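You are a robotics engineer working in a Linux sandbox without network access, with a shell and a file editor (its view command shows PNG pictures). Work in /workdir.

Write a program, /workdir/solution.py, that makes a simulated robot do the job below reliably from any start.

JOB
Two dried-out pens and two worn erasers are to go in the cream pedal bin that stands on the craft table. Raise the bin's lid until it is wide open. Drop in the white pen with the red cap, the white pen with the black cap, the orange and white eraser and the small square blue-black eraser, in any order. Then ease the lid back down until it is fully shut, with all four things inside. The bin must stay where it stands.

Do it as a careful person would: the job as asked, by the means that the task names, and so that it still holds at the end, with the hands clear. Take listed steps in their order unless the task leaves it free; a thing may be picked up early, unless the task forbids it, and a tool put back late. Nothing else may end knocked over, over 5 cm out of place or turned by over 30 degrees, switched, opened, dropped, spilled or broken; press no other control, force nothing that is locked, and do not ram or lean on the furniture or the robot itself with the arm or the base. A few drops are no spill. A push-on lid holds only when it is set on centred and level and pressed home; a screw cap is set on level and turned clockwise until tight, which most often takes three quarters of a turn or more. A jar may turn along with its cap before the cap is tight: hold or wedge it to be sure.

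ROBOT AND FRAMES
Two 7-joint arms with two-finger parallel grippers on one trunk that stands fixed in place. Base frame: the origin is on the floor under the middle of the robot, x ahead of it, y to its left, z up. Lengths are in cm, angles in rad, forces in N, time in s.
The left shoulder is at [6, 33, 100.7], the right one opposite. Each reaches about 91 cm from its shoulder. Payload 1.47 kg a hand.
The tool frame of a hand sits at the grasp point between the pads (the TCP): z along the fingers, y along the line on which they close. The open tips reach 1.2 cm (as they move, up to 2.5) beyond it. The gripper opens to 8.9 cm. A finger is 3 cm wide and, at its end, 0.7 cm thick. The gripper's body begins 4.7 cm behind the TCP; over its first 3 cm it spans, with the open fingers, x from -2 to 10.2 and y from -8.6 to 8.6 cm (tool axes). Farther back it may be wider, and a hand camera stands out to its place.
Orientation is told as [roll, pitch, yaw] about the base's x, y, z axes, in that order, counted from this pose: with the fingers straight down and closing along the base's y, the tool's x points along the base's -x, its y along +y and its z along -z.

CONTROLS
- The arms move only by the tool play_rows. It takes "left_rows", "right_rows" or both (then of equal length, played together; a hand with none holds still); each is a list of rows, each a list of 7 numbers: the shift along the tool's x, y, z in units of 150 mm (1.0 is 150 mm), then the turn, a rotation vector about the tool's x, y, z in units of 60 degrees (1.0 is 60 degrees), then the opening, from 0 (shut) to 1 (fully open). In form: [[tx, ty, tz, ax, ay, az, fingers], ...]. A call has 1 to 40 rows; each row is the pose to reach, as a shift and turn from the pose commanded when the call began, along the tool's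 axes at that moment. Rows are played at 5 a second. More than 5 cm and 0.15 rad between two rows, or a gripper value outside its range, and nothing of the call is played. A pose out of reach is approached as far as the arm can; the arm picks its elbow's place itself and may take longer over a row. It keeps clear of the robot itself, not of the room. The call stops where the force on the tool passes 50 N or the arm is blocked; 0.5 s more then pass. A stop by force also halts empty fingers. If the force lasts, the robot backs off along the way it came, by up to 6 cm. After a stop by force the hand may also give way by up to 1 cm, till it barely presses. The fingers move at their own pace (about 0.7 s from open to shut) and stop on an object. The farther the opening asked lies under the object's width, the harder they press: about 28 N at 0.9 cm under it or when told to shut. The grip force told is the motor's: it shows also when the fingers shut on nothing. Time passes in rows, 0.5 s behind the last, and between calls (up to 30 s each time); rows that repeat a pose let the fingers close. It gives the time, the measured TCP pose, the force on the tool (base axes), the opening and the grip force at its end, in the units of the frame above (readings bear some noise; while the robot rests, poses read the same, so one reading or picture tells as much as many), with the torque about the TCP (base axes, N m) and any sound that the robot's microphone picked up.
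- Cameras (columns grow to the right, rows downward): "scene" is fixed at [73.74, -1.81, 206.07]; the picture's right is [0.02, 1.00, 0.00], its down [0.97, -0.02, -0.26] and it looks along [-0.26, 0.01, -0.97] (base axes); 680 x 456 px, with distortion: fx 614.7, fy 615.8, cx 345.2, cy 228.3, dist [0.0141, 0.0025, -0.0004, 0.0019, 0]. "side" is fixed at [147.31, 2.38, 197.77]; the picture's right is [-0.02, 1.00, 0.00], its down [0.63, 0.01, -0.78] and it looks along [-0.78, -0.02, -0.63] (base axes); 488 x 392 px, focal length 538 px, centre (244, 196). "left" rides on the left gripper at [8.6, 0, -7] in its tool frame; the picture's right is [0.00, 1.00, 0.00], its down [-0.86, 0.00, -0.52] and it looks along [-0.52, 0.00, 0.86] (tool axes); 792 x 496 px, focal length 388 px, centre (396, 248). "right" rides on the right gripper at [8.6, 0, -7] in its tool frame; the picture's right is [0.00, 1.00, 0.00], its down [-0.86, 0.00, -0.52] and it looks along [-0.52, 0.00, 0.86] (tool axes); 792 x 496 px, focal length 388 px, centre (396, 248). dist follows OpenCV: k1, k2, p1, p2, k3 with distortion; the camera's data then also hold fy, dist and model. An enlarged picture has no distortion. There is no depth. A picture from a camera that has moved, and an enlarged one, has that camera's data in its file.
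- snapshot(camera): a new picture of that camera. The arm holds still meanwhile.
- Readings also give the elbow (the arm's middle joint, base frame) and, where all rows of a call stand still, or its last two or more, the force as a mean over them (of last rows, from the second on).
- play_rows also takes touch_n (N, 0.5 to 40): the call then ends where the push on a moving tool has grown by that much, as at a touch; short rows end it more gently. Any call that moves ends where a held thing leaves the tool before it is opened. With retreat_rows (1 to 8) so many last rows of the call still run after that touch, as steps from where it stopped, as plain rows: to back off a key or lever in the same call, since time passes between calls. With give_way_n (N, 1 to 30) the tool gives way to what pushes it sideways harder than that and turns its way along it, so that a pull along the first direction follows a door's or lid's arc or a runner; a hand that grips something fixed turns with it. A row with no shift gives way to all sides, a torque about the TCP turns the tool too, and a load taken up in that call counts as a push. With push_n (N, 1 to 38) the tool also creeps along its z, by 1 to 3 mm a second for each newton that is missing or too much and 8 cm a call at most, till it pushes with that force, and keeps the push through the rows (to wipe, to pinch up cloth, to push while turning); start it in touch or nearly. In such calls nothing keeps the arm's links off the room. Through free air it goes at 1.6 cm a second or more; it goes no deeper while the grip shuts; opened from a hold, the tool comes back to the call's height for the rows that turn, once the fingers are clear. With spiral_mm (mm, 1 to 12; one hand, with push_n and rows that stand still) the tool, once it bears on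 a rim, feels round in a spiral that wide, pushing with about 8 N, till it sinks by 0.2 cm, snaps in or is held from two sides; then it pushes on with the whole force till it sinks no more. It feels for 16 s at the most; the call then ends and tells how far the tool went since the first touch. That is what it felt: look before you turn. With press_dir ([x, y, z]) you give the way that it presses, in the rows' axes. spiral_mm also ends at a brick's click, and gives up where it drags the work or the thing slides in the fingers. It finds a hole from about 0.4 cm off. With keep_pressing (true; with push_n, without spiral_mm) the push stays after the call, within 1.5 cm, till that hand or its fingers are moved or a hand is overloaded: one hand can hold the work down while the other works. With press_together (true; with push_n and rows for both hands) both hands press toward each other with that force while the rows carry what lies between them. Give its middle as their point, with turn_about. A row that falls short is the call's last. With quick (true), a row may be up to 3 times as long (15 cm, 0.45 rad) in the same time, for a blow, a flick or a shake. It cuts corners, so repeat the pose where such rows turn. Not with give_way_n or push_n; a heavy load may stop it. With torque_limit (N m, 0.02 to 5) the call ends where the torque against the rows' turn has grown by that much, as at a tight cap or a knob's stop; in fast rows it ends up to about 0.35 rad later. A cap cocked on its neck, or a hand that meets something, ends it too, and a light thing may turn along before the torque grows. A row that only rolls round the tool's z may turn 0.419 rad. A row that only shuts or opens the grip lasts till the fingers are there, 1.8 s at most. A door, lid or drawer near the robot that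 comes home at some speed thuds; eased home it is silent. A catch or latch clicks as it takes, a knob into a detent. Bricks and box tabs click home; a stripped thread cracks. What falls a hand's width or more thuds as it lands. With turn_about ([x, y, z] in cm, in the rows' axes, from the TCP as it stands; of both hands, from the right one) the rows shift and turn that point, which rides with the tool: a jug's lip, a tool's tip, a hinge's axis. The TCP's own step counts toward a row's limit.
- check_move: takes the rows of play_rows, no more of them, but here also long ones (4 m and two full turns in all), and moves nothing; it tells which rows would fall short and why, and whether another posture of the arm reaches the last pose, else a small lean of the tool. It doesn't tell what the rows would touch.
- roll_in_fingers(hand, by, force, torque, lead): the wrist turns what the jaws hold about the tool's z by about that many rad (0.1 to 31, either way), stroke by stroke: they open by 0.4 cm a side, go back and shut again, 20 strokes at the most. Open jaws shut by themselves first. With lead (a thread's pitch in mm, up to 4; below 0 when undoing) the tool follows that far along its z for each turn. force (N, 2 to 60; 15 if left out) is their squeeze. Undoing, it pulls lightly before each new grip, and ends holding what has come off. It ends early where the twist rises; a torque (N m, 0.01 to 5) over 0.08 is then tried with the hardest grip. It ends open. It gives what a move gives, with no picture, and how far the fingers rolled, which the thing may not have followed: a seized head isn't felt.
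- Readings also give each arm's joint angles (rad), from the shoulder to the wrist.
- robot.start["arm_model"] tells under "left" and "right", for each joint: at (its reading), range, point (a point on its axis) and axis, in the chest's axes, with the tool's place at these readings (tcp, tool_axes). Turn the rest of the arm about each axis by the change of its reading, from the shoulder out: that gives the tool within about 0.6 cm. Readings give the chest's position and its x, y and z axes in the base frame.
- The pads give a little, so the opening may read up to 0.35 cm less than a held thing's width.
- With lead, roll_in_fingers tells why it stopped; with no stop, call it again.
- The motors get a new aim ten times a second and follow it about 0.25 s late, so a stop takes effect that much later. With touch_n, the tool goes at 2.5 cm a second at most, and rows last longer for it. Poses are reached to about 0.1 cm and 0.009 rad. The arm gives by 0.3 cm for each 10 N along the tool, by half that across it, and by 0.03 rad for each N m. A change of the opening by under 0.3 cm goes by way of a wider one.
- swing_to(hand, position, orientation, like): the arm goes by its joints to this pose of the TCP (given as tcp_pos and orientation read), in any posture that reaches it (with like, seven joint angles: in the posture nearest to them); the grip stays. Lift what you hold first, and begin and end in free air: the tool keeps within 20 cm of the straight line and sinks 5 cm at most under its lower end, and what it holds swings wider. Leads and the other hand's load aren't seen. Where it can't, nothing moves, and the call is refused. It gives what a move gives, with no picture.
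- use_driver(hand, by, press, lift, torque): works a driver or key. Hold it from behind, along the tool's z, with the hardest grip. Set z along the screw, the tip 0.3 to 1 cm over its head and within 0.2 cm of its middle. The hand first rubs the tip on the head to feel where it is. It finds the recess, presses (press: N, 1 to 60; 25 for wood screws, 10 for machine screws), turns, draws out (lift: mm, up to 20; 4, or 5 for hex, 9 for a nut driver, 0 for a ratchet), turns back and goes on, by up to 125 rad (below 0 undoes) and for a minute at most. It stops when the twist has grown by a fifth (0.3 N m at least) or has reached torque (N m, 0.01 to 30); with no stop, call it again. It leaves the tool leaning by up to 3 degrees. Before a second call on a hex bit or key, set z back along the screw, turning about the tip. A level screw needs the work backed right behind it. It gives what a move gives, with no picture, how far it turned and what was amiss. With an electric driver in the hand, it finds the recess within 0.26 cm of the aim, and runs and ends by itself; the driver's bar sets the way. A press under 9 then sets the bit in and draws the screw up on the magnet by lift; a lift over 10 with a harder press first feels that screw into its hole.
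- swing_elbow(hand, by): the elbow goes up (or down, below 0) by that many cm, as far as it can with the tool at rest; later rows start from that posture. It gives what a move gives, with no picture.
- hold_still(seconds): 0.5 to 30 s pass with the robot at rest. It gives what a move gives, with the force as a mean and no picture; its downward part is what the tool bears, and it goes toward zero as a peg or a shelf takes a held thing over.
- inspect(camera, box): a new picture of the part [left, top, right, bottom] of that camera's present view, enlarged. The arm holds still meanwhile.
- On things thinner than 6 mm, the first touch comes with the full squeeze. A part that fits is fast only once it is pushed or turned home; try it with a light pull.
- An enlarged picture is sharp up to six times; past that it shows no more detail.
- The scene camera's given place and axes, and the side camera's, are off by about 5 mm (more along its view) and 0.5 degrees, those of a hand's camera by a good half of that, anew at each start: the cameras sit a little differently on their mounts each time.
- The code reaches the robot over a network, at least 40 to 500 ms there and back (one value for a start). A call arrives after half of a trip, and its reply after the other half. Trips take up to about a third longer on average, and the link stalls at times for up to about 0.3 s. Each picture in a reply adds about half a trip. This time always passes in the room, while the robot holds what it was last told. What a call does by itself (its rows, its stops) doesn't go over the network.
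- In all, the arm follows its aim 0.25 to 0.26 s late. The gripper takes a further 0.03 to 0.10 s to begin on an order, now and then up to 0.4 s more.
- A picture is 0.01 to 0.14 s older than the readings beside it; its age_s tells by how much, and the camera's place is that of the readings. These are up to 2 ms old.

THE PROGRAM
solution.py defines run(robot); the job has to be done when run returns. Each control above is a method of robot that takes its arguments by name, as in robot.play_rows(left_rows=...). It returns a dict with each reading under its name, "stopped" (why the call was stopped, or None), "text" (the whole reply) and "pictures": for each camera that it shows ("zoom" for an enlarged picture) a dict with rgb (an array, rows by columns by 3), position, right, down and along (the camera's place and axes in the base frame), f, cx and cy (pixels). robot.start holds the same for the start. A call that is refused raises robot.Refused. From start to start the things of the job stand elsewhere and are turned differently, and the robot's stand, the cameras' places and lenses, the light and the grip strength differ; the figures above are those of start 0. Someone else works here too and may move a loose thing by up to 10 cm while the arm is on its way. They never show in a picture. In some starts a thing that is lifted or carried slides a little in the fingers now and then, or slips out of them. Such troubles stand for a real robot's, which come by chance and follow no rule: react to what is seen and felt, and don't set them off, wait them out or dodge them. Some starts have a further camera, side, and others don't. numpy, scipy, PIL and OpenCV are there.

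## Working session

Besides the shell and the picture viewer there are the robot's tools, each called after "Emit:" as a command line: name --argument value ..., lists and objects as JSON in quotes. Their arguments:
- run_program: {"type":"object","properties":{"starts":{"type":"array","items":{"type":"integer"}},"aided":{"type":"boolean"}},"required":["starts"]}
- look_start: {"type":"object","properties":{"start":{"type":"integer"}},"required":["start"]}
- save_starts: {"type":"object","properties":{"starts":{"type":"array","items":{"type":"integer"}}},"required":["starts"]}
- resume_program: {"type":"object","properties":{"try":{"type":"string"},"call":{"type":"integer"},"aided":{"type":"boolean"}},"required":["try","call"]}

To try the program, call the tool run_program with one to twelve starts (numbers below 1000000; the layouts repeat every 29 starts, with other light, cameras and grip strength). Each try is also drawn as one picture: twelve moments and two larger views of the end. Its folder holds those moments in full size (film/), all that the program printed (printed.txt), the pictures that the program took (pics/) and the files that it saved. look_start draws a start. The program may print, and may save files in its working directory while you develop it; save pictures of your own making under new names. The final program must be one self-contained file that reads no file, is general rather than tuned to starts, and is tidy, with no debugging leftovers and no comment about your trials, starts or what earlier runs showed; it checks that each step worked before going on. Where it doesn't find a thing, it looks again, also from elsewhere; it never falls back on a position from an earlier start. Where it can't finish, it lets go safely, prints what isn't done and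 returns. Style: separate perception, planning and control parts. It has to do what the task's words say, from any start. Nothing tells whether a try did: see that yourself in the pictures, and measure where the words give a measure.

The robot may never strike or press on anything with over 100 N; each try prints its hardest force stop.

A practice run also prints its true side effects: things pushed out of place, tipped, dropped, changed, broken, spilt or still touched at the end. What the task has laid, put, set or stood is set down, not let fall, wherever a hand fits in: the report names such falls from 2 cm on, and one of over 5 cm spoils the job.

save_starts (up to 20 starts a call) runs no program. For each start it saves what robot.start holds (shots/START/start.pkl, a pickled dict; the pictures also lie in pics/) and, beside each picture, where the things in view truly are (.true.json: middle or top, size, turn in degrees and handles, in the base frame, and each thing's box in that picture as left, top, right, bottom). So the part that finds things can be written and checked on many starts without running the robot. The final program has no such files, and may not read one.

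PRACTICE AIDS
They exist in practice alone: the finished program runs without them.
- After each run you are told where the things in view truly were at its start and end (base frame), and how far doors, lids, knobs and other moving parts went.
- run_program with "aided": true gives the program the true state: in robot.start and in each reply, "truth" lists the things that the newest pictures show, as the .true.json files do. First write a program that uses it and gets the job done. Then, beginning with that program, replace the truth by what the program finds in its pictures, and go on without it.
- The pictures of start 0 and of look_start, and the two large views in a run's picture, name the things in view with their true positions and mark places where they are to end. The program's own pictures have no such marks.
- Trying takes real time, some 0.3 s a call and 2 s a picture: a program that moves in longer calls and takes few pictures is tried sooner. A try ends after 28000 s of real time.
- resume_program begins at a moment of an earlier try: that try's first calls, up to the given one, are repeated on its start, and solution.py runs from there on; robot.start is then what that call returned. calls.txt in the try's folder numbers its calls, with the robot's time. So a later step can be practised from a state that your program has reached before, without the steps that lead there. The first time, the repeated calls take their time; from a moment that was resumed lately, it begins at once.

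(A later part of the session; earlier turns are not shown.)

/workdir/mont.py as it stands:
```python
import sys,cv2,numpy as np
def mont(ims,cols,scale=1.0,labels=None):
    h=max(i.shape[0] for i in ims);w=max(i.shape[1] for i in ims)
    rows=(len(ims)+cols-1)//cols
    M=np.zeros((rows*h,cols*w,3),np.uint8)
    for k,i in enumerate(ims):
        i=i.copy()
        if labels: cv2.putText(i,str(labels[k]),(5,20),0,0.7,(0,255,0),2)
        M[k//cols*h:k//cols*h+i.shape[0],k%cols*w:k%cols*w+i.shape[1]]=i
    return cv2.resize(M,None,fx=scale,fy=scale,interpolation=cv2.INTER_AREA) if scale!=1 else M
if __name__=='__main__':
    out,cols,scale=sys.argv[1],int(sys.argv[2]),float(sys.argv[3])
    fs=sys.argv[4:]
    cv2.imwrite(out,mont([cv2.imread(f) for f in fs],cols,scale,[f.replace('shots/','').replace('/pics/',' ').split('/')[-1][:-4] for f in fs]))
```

View /workdir/view/sheet317.png

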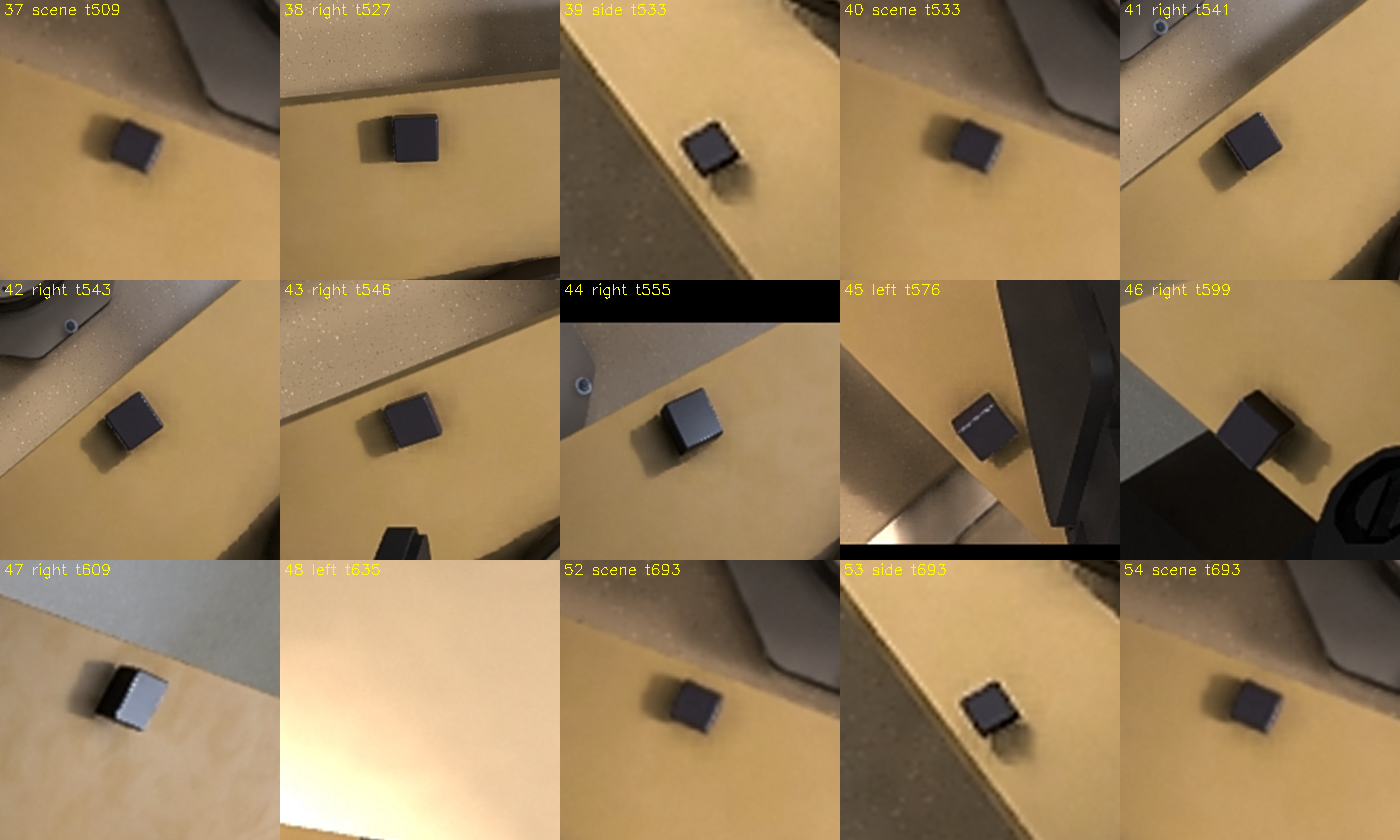

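View /workdir/view/sheet303.png

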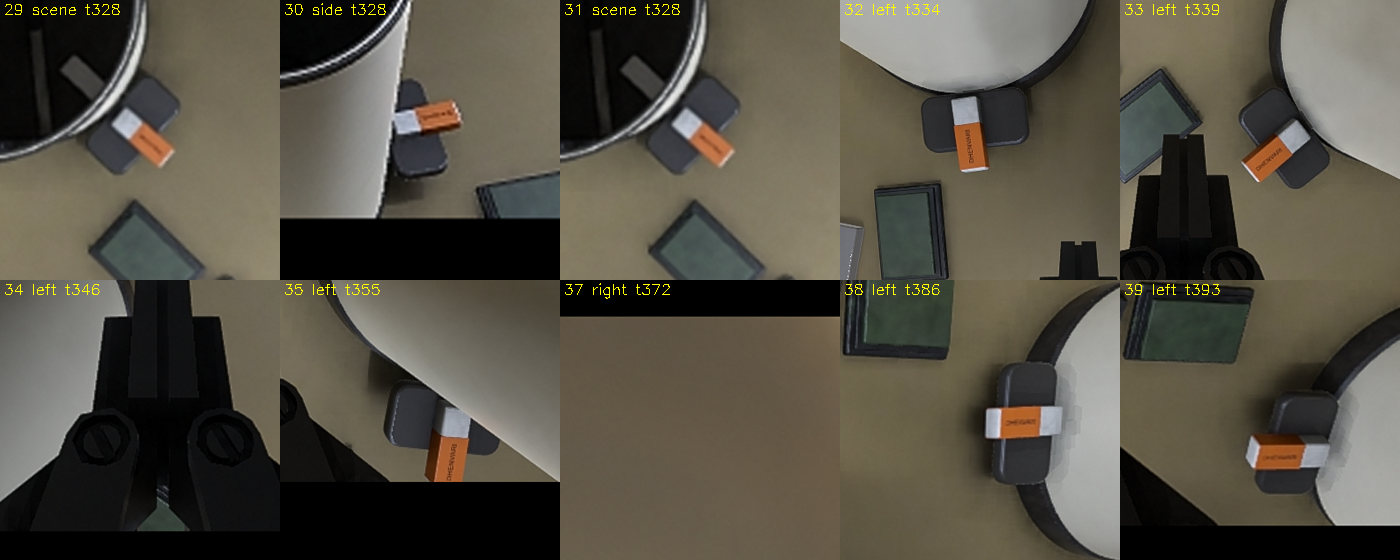

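```bash
cd /workdir; wc -l src/*; cat src/b3_things.py
```

```text
   178 src/a_head.py
   114 src/b1_view.py
   166 src/b2_bin.py
   311 src/b3_things.py
   151 src/c_kin.py
   376 src/d_plan.py
   253 src/e_plan2.py
   114 src/f_ctl.py
   356 src/g_job.py
  2019 total


# ---- The things on the table -----------------------------------------------------------
# A picture is laid flat on the table and each colour is told against the table's own colour
# nearby, which takes out light and colour cast. A thing shows by its coloured stretches, its
# outline and the bare table round it. The erasers are glossy, so their tops may glint.
# A thing that has fallen or been moved is also looked for wherever the table has changed.

COLOUR_AXES = np.array([[1 / 3, 1 / 3, 1 / 3], [2.0, -2.0, 0.0], [0.0, -2.5, 2.5]]).T   # light, red, blue
TINTS = {"white": [(0.5, -0.2, 0.65)],
         "black": [(-0.8, -0.15, 0.75)],
         "red": [(-0.3, 1.8, 0.8)],
         "orange": [(0.0, 0.9, -0.7), (0.2, 0.55, 0.05)]}
TABLE_AREA = np.array([(20.0, -75.0), (100.0, 75.0)])
CELL = 0.2
MAP_HEIGHT = 0.6          # of the map's plane over the table
LIKELY, SURE, PLAIN = 0.35, 0.5, 0.7      # scores: worth a look, good enough to grip, beyond doubt


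def ramp(values, zero, one):
    return np.clip((values - zero) / (one - zero), 0, 1).astype(np.float32)


def table_front(views, bin_):
    """How far ahead the table begins: the long straight edge on which the views agree best."""
    xs = np.arange(TABLE_AREA[0, 0], bin_.x - 5.0, 0.25)
    lines, along = grid(xs, np.arange(-60.0, 61.0, 2.0), TABLE_Z), np.array([0.0, 1.0, 0.0])
    fits = np.array([seen_edge_fit(view, view.slopes(max(1.0, 0.35 * view.scale(bin_.foot))), lines, along).mean(1)
                     for view in views])
    agreement = np.sqrt(cv2.dilate(fits, np.ones((1, 5))).clip(0)).sum(0)
    return xs[(agreement + fits.sum(0)).argmax()]


def usual_colour(colour, seen):
    """The median colour round each cell, over about a hand's length."""
    shrunk, share = (cv2.resize(image, None, fx=0.25, fy=0.25, interpolation=cv2.INTER_AREA)
                     for image in (colour, seen))
    shrunk = np.where(share[..., None] > 0.99, shrunk, np.nan)
    windows = np.lib.stride_tricks.sliding_window_view(
        np.pad(shrunk, ((7, 7), (7, 7), (0, 0)), constant_values=np.nan), (15, 15), (0, 1))
    ordered = np.sort(windows.reshape(*shrunk.shape, -1))
    middle = np.isfinite(ordered).sum(-1, keepdims=True) // 2
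    median = np.nan_to_num(np.take_along_axis(ordered, middle, -1)[..., 0])
    return cv2.resize(median, colour.shape[1::-1])


def tint_map(change, tint):
    """How much each cell's colour differs from the table's in this way, from 0 to 1."""
    along, size = change @ unit(tint), np.linalg.norm(change, axis=-1) + 1e-6
    return ramp(along / np.linalg.norm(tint), 0.2, 0.6) * ramp(along / size, 0.55, 0.8)


def edge_map(colour):
    """Each cell's edge as a vector: up to one long, and at twice the angle of the edge's normal."""
    smooth = cv2.GaussianBlur(colour, (0, 0), 0.6) * np.float32([1.0, 0.6, 0.6])
    by_x, by_y = (cv2.Sobel(smooth, -1, 1 - row, row, scale=0.3) for row in (1, 0))
    size = np.sqrt((by_x ** 2 + by_y ** 2).sum(-1)) + 1e-6
    doubled = np.dstack([(by_x ** 2 - by_y ** 2).sum(-1), (2 * by_x * by_y).sum(-1)])
    return doubled * (ramp(size, 0.04, 0.17) / size ** 2)[..., None]


class TableMap:
    """The table, or its part `near` a point, as one view shows it from straight above.

    A thing's poses are rows of x, y and yaw. What lies before the table's `front` counts as bare."""

    def __init__(self, view, bin_, front, near=None):
        area = TABLE_AREA if near is None else near[:2] + np.array([[-28.0], [28.0]])
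        self.camera, self.corner, self.front = view.position, area[0], front
        points = grid(*(np.arange(low, high, CELL) for low, high in area.T), TABLE_Z + MAP_HEIGHT)
        pixels, self.places = view.project(points), points[..., :2]
        self.seen = (read(view.open_past(bin_bodies(bin_)), pixels) > 0.99).astype(np.float32)
        colour = (read(cv2.GaussianBlur(view.colour, (0, 0), 0.6), pixels) @ COLOUR_AXES).astype(np.float32)
        change, edges = self._against_table(colour, ramp(points[..., :1], front + 0.5, front + 1.0))
        self.light = cv2.GaussianBlur(change[..., 0], (0, 0), 0.6)
        self.bare = ramp(np.linalg.norm(change * [0.4, 1, 1], axis=-1), 0.5, 0.25)
        self.tints = {name: np.max([tint_map(change, tint) for tint in tints], 0) for name, tints in TINTS.items()}
        self.edges = edges * cv2.erode(self.seen, np.ones((3, 3)))[..., None]

    def _against_table(self, colour, on_table):
        """How each cell's colour differs from the table's, and the edges."""
        return (colour - usual_colour(colour, self.seen * on_table[..., 0])) * on_table, edge_map(colour) * on_table

    def _cells(self, poses, along, across, height):
        """For each pose: where the map shows the grid of points `along` by `across` a thing, so high up on it."""
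        along, across = (np.ravel(part) for part in np.meshgrid(along, across, indexing="ij"))
        x, y, yaw = (poses - [*self.camera[:2], 0]).T[..., None]
        swell = (self.camera[2] - TABLE_Z - MAP_HEIGHT) / (self.camera[2] - TABLE_Z - height)
        return (np.stack([(y + np.sin(yaw) * along + np.cos(yaw) * across) * swell,
                          (x + np.cos(yaw) * along - np.sin(yaw) * across) * swell], -1)
                + (self.camera[:2] - self.corner)[::-1]) / CELL

    def _side_cells(self, kind, poses, quarter, out, along):
        """Like `_cells`, for points `out` from one side of the thing's outline and `along` it."""
        poses, reach = poses + [0, 0, quarter * np.pi / 2], (kind.width if quarter % 2 else kind.length) / 2
        faces_away = ((poses[:, :2] - self.camera[:2]) * heading(poses[:, 2])[:, :2]).sum(1, keepdims=True) > -reach
        return self._cells(poses, reach + np.array(out), along, kind.height * faces_away)

    def _mean(self, image, cells, unseen):
        seen = read(self.seen, cells)
        return (seen * read(image, cells) + (1 - seen) * unseen).mean(1)

    def _colour_score(self, kind, poses):
        scores = []
        for colour, begin, end in kind.parts:
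            cells = self._cells(poses, np.linspace(begin + 0.3, end - 0.3, 8),
                                np.linspace(-1, 1, 3) * (kind.width / 2 - 0.3), kind.height / 2)
            in_sight = ramp(read(self.seen, cells).mean(1), 0.1, 0.4)
            scores.append(self._mean(self.tints[colour], cells, 0.45) * in_sight)
        return np.prod(scores, 0) ** (2 / len(scores))

    def _surround_score(self, kind, poses):
        """One for bare table all round; less beside other things, least where a colour runs on."""
        apart = {colour: (1 - self.tints[colour]) * (0.55 + 0.45 * self.bare) for colour, *_ in kind.parts}
        scores = [self._mean(apart[colour], self._side_cells(kind, poses, quarter, (0.65, 1.05), strip), 0.75)
                  for quarter, colour, strip in kind.strips()]
        return np.sqrt(np.min(scores, 0)) * np.mean(scores, 0) ** 2

    def _outline_fits(self, kind, poses):
        """For each strip of the outline and each pose: how well it shows as an edge."""
        fits = []
        for quarter, _, strip in kind.strips():
            cells = self._side_cells(kind, poses, quarter, (-0.2, 0.0, 0.2), strip)
            fit = (read(self.edges, cells) * heading(2 * poses[:, 2:] + quarter * np.pi)[..., :2]).sum(-1)
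            fit += 0.4 * (1 - read(self.seen, cells))
            fits.append(fit.reshape(len(poses), 3, -1).mean(2).max(1).clip(0, 1))
        return np.array(fits)

    def _glint_score(self, kind, poses):
        """Whether a block's top is plain, as it is where it mirrors a light."""
        spans = (np.linspace(-1, 1, 5) * (size / 2 - 0.55) for size in (kind.length, kind.width))
        cells = self._cells(poses, *spans, kind.height)
        light = read(self.light, cells)
        rough = (light + light[:, ::-1]).std(1) / 2     # an even slope across the top cancels
        return ramp(rough, 0.11, 0.05) * read(self.seen, cells).min(1)

    def _scores(self, kind, poses):
        """For each pose: how much it looks as if the thing lay so, from 0 to 1."""
        score = self._colour_score(kind, poses)
        if kind.is_block:
            outline = self._outline_fits(kind, poses)
            score = np.maximum(np.sqrt(score), 0.8 * self._glint_score(kind, poses))
            score *= np.sqrt(outline.min(0)) * outline.mean(0)
        return kind.odds * score * self._surround_score(kind, poses)

    def _worth_a_try(self, kind, colour):
        """Cells round which enough of the table is bare."""
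        if kind.is_block:
            return cv2.blur(self.bare, (31, 31)) > 0.45
        return (cv2.blur(self.bare, (31, 31)) > 0.3) & (cv2.blur(self.tints[colour], (25, 25)) < 0.7)

    def _first_guesses(self, kind):
        """Poses in which the thing's most telling part lies on a small patch like it."""
        colour, begin, end = next(part for part in kind.parts if part[0] != "white")
        if kind.is_block:
            likely = cv2.blur(np.linalg.norm(self.edges, axis=-1), (21, 21)) > 0.25
        else:
            likely = cv2.blur(self.tints[colour] * self.seen, (5, 5)) > 0.45
        places = self.places[::2, ::2][(likely & self._worth_a_try(kind, colour))[::2, ::2]]
        yaws = np.arange(0, kind.symmetry, np.radians(5 if kind.is_pen else 15))
        middles = places[:, None] - (begin + end) / 2 * heading(yaws)[:, :2]
        poses = np.column_stack([middles.reshape(-1, 2), np.tile(yaws, len(places))])
        if kind.is_pen:
            return poses[read(self.tints["white"], self._cells(poses, 0, 0, MAP_HEIGHT))[:, 0] > 0.2]
        return poses

    def _settle(self, kind, pose):
        """The middle of the best poses near this one."""
        steps = np.array(list(product(range(-3, 4), repeat=3))) * [0.15, 0.15, 0.35 / kind.length]
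        for _ in range(4):
            scores = self._scores(kind, pose + steps)
            pose = pose + np.average(steps, 0, np.maximum(scores - 0.8 * scores.max(), 1e-9))
        return Thing(kind, *pose, scores.max(), self._clutter(kind, pose))

    def _clutter(self, kind, pose):
        """Points on the outlines of other things near this pose."""
        outlines = cv2.blur(np.linalg.norm(self.edges, axis=-1), (3, 3)) * (1 - cv2.erode(self.bare, np.ones((3, 3))))
        points = self.places[::2, ::2][outlines[::2, ::2] > 0.6]
        local = (points - pose[:2]) @ turn(UP * pose[2])[:2, :2]
        apart = (np.abs(local) - [kind.length / 2, kind.width / 2]).max(1)
        return points[(apart > 1.5) & (apart < 14.0) & (points[:, 0] > self.front + 2.0)]

    def find(self, kind):
        """A few places where the thing may lie."""
        poses, found = self._first_guesses(kind), []
        scores = self._scores(kind, poses) if len(poses) else np.zeros(1)
        while len(found) < 3 and scores.max() > 0.08:
            best = poses[scores.argmax()]
            found.append(self._settle(kind, best))
            scores[np.linalg.norm(poses[:, :2] - best[:2], axis=1) < 3.0] = 0
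        return found

    def shows(self, thing):
        """The share of the thing's place that is in sight."""
        spans = (np.linspace(-0.5, 0.5, 5) * (size + 1.0) for size in (thing.kind.length, thing.kind.width))
        return float(read(self.seen, self._cells(np.array([[thing.x, thing.y, thing.yaw]]), *spans, MAP_HEIGHT)).mean())


def change_odds(before, after, bin_):
    """For each square cm of the table: the odds that a thing has come to it between two sets of fixed views."""
    points = grid(*(np.arange(low, high, 1.0) for low, high in TABLE_AREA.T), TABLE_Z + 1.5)
    changed, watched = np.zeros((2, *points.shape[:2]), np.float32)
    for old, new in zip(before, after):
        shown = old.open_past(bin_bodies(bin_)) * new.open_past(bin_bodies(bin_)) > 0.99
        change = cv2.GaussianBlur(new.colour - old.colour, (0, 0), 1.0)
        change = np.abs(change - np.median(change[shown], 0)).max(-1) * shown
        pixels = new.project(points)
        changed = np.maximum(changed, read(cv2.dilate(ramp(change, 0.12, 0.25), np.ones((3, 3))), pixels))
        watched = np.maximum(watched, read(shown.astype(np.float32), pixels))
    return np.maximum(cv2.dilate(changed, np.ones((5, 5))), 0.7 * (1 - cv2.erode(watched, np.ones((5, 5)))))


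class ClutterMap(TableMap):
    """A map that also finds the `lost` things among other things, on them or over the table's edge.

    There it asks for a clear outline in place of bare table, and for `odds` as from `change_odds`."""

    def __init__(self, view, bin_, front, near, lost, odds):
        super().__init__(view, bin_, front, near)
        self.plain, self.lost, self.odds = TableMap(view, bin_, front, near), lost, odds

    def find(self, kind):
        found = self.plain.find(kind)
        if kind.name in self.lost and not any(thing.score > PLAIN for thing in found):
            return found + super().find(kind)
        return found

    def _against_table(self, colour, on_table):
        """The table is the least blue of the large surfaces."""
        colours = colour[self.seen * on_table[..., 0] > 0.99]
        table = np.median(colours[colours[:, 2] <= np.percentile(colours[:, 2], 40)], 0) if len(colours) else 0.0
        return colour - table, edge_map(colour)

    def _odds_at(self, places):
        return read(self.odds, (places - TABLE_AREA[0])[..., ::-1])

    def _worth_a_try(self, kind, colour):
        return self._odds_at(self.places) > 0.3

    def _scores(self, kind, poses):
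        """A raised thing looks longer, so only a block's ends have to show."""
        score, outline = self._colour_score(kind, poses), self._outline_fits(kind, poses)
        if kind.is_block:
            score = np.maximum(np.sqrt(score), 0.8 * self._glint_score(kind, poses)) * np.sqrt(outline.min(0))
        else:
            outline = outline[2:]
        return kind.odds * self._odds_at(poses[:, :2]) * (poses[:, 0] > self.front) * score * outline.mean(0) ** 1.5


class Sightings:
    """Where the things that are still out may lie; newer pictures overrule older ones."""

    def __init__(self):
        self.shapes = set(KINDS)
        self.things, self.refuted = [], []
        self.last_places = {}

    def take_in(self, table):
        """Forgets what the map shows to be gone, and adds and gives what it shows."""
        found = []
        for thing in sorted((thing for shape in self.shapes for thing in table.find(shape)), key=lambda t: -t.score):
            if thing.score > LIKELY and not any(better.covers(thing) for better in found):
                found.append(thing)
        self.things = found + [thing for thing in self.things if table.shows(thing) < 0.9]
        self.last_places.update({thing.kind.name: thing.middle for thing in found[::-1] if self._is_sure(thing)})
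        return found

    def _doubts(self, thing):
        """How often a close look has not borne out a sighting at this place."""
        return sum(old.kind.name == thing.kind.name and old.distance(thing) < 2.5 for old in self.refuted)

    def _is_sure(self, thing):
        return thing.score > (PLAIN if self._doubts(thing) else SURE)

    def of(self, kind):
        return sorted((thing for thing in self.things if thing.kind.name == kind.name), key=lambda t: -t.score)

    def sure(self, kind):
        return next(filter(self._is_sure, self.of(kind)), None)

    def likely(self, kind):
        """The best sighting near the place where the thing is last known to have been."""
        place = self.last_places.get(kind.name, np.inf)
        return next((thing for thing in self.of(kind)
                     if np.linalg.norm(thing.middle - place) < 15.0 and self._doubts(thing) < 2), None)

    def confirm(self, thing, table):
        """The thing as a close look shows it, which may be elsewhere by now; or None."""
        needed = SURE if self._is_sure(thing) else LIKELY
        seen = next((new for new in self.take_in(table) if new.kind.name == thing.kind.name
                     and new.score > (needed if new.distance(thing) < 2.5 else SURE)), None)
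        self.things = [old for old in self.things if old is not thing]
        if seen is None:
            self.refuted.append(thing)
            return None
        self.forget(thing.kind)
        self.things.append(seen)
        return replace(seen, yaw=thing.yaw + wrapped(seen.yaw - thing.yaw, seen.kind.symmetry))

    def forget(self, kind):
        self.things = [thing for thing in self.things if thing.kind.name != kind.name]

    def note_gone(self, kind):
        self.forget(kind)
        self.shapes = {shape for shape in self.shapes if shape.name != kind.name}

    def note_fall(self, kind, place):
        """The thing has left the fingers over this place, and may have landed on its edge."""
        self.note_gone(kind)
        self.shapes |= {kind, kind.on_edge()}
        self.last_places[kind.name] = np.array([*place[:2], TABLE_Z])
```

```bash
cd /workdir; cat dev/lib.py; cat dev/tsheet.py; cat dev/trace.py; cat mk.sh
```

```text
import sys,os; sys.path.insert(0,'/workdir/dev'); sys.path.insert(0,'/workdir')
import glob
exec(''.join(open(f).read() for f in sorted(glob.glob(os.environ.get('SRC','/workdir/src')+'/[a-e]*.py'))))
from data import *
from mont import mont
def robot_spheres(R):
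    rows=[]
    for h in HANDS:
        C,r=Arm(R,h).spheres(np.array(R[h+'_joint angles']),hand_spheres(R[h+'_gripper_width'])); rows.append(np.c_[C[0],r])
    return np.vstack(rows)
def mkview(p,R): return View(p,robot_spheres(R))
def wrap(a,p=2*np.pi): return (a+p/2)%p-p/2
NAMES={'pen with the red cap':'red fine liner','pen with the black cap':'black fine liner','orange and white eraser':'eraser','blue-black eraser':'navy eraser block'}
def true_thing(k,T):
    t=T.get(NAMES[k.name])
    if t is None or t['centre'][2]>77.2 or np.hypot(*(np.array(t['centre'])-T['pedal bin']['centre'])[:2])<12: return None
    if k.is_pen:
        cap=T.get(NAMES[k.name]+' cap'); c=np.array(t['centre'])
        yaw=np.pi/2 if cap is None else np.arctan2(*(np.array(cap['centre'])-c)[1::-1])
        return Thing(k,*(c+.35*heading(yaw))[:2],yaw,1.,np.zeros((0,2)))
    return Thing(k,*t['centre'][:2],np.radians(t['yaw']),1.,np.zeros((0,2)))
def tool(R,h): return np.array(R[h+'_tcp_pos']),Rotation.from_euler('xyz',R[h+'_orientation']).as_matrix()@FINGERS_DOWN
@functools.lru_cache(None)
def cam_err(s,h):
    st=shot(s)[0]; return camera_error(mkview(st['pictures'][h],st),*tool(st,h))
def calview(s,c,p,R):
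    v=mkview(p,R)
    if c in HANDS: v.position=v.position+tool(R,c)[1]@cam_err(s,c)
    return v
def show(col): return (np.exp(col)-4).clip(0,255).astype(np.uint8)[:,:,::-1]
def all_views(tags=('start','tile','entry','look','after','tab'),starts=range(40),runs=RUNS):
    """yields id, tag, camera, view, truth, bin"""
    if 'start' in tags:
        for s in starts:
            st,T=shot(s)
            for c in st['pictures']: yield f's{s}','start',c,calview(s,c,st['pictures'][c],st),T,Bin(*bin_of(T))
    for r in runs:
        s=int(r.split('start')[1])
        for e in entries(r,[t for t in tags if t!='start'] or ['none']):
            yield r,e[0],e[1],calview(s,e[1],e[2],e[4]),e[3],Bin(*bin_of(e[3]),np.radians(e[3]['pedal bin lid']['now']))
@functools.lru_cache(None)
def front(s):
    st,T=shot(s); return table_front([calview(s,c,p,st) for c,p in st['pictures'].items()],Bin(*bin_of(T)))
"""tsheet.py RUN X Y T0 T1 : crops round a table point from the traced views"""
from lib import *
import pickle
run,x,y,t0,t1=sys.argv[1],*map(float,sys.argv[2:6]); half=float(sys.argv[6]) if len(sys.argv)>6 else 9
D=pickle.load(open(f'/workdir/runs/{run}/trace.pkl','rb')); tiles=[]
for i,(t,cam,p,R,pos,b) in enumerate(D):
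    if not t0<=t<=t1: continue
    p=dict(p); p['rgb']=cv2.imdecode(p['rgb'],1); v=View(p,NO_SPHERES); P=np.array([x,y,77.]); u=v.project(P); h,w=p['rgb'].shape[:2]
    if not(0<u[0]<w and 0<u[1]<h): continue
    r=half*v.scale(P); M=np.array([[140/r,0,140-u[0]*140/r],[0,140/r,140-u[1]*140/r]])
    im=cv2.warpAffine(p['rgb'][:,:,::-1].copy(),M,(280,280),flags=cv2.INTER_CUBIC); cv2.putText(im,'%d %s t%.0f'%(i,cam,t),(3,14),0,.5,(0,255,255),1); tiles.append(im)
tiles=tiles[:15]
while len(tiles)%5: tiles.append(0*tiles[0])
cv2.imwrite('/workdir/view/sheet.png',np.vstack([np.hstack(tiles[i:i+5]) for i in range(0,len(tiles),5)]))


# ---------------- development trace ----------------
import pickle, time, traceback
_D={'data':[],'t':0}
def _wrap(cls,name,after):
    f=getattr(cls,name)
    def g(self,*a,**k):
        r=f(self,*a,**k); after(self,r,*a,**k); return r
    setattr(cls,name,g)
def _p(*a): print(*a,end=' ')
def _arr(s,r,hand,reply,position,axes):
    _D['t']=reply['t']
    if not r: _p('\n  NOTARR t=%.0f'%reply['t'],hand,str(reply['stopped']).split(': ')[-1][:22],(s.pose(hand)[0]-position).round(1),reply[hand+'_contact_force'],'w%.2f'%s.opening(hand))
    for w in ('thud','click','crack'):
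        if w in reply['text']: _p('<%s>'%w)
    _D['keys']=list(reply)
_wrap(Driver,'_arrived',_arr)
def _vw(s,r,camera,picture):
    p=dict(picture); p['rgb']=cv2.imencode('.png',p['rgb'])[1]
    _D['data'].append((_D['t'],camera,p,{k:v for k,v in s.readings.items() if k.startswith(HANDS)},r.position,_D.get('bin')))
_wrap(Driver,'_view',_vw)
def _ms(s,r,views): b=s.pilot.bin; _D['bin']=(b.x,b.y,b.yaw,b.lid); _p('BIN %.2f %.2f yaw %.1f (+90: %.1f) n=%d'%(b.x,b.y,np.degrees(b.yaw),np.degrees(wrapped(b.yaw+np.pi/2)),len(_D['data'])))
_wrap(LidWork,'measure',_ms)
_wrap(LidWork,'_follow_arc',lambda s,r,plan,a,b:_p('\nARC',plan.hand,'c%.1f'%plan.cost,'%.0f>%.0f'%tuple(np.degrees([a,r])),'t=%.0f'%_D['t']))
def _st(s,r,goal): b=s.pilot.bin; _D['bin']=(b.x,b.y,b.yaw,b.lid)
_wrap(LidWork,'set_to',_st)
_wrap(LidWork,'measure_anew',lambda s,r: _p('ANEW'))
_wrap(Pilot,'travel',lambda s,r,hand,goal,planned=None: r or _p('NOTRAVEL',hand))
def _rt(s,r,hand,goal,planned):
    if s.loads[hand] is not None and r:
        sp=s.space(hand); _p('R%.1f^%.0f%s'%(carry_risk(sp,s.front,r),sp.arm.pose(dense(r))[0][:,2].max(),'' if planned and r[-2] is planned[-2] or planned and len(planned)==2 else ' REPLAN'))
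_wrap(Pilot,'_route',_rt)
_wrap(Driver,'glide',lambda s,r,hand,postures: s.asked_opening[hand]==0 and s.opening(hand)>EMPTY_GRIP and _p('g'))
_wrap(Pilot,'plans',lambda s,r,planner,*a: r or _p('NOPLAN',planner.__name__))
_wrap(Pilot,'look_at',lambda s,r,target,*a:_p('L(%.0f,%.0f)'%tuple(target[:2])+('' if r else 'X')))
_wrap(Pilot,'look_from_afar',lambda s,r:_p('AFAR'))
def _T(t): return t and '(%.1f %.1f %.0f s%.2f%s)'%(t.x,t.y,np.degrees(wrapped(t.yaw)),t.score,'' if t.kind in KINDS else ' EDGE')
_wrap(Collector,'_locate',lambda s,r,kind:_p('\n'+kind.name.replace('pen with the ','')[:6],'t=%.0f'%_D['t'],_T(r)))
_wrap(Sightings,'confirm',lambda s,r,thing,table:_p(_T(r) if not r or r.distance(thing)>1 or r.kind not in KINDS else '%.1f/s%.2f'%(r.distance(thing),r.score)))
_wrap(Collector,'_grip',lambda s,r,plan,t:_p(plan.hand[0],'c%.1f q%d[%s]'%(plan.cost,plan.grasp.quarter%2,','.join('%d'%x for x in plan.grasp.shape*9.99)),'w%.2f'%s.driver.opening(plan.hand) if r else 'NOGRIP'))
_wrap(Collector,'_carry',lambda s,r,plan,t: r or _p('NOTIN',s.sightings.last_places[t.kind.name].round(0)))
_lw=lid_way_is_clear
def lid_way_is_clear(*a):
    r=_lw(*a); r or _p('LIDWAY'); return r
_la=lid_angle
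def lid_angle(*a):
    r=_la(*a); _p('seen %.0f'%np.degrees(r)); return r
_run=run
def run(robot):
    try: _run(robot)
    except Exception: traceback.print_exc(); print(traceback.format_exc())
    pickle.dump(_D['data'],open('trace.pkl','wb')); print('cpu %.0f t %.0f'%(time.process_time(),_D['t']))

_bp=bent_pose
def bent_pose(*a):
    _p('BEND'); return _bp(*a)
_bg=bin_has_gained
def bin_has_gained(*a):
    r=_bg(*a); _p('GAINED' if r else 'notgained'); return r
cd /workdir
cat src/[a-g]*.py > solution.py
if [ "$1" = dev ]; then cat dev/trace.py >> solution.py; fi
if [ -n "$2" ]; then cat $2 >> solution.py; fi
python -c "import ast;ast.parse(open('solution.py').read())"; python -m pyflakes solution.py 2>/dev/null; wc -l solution.py
```

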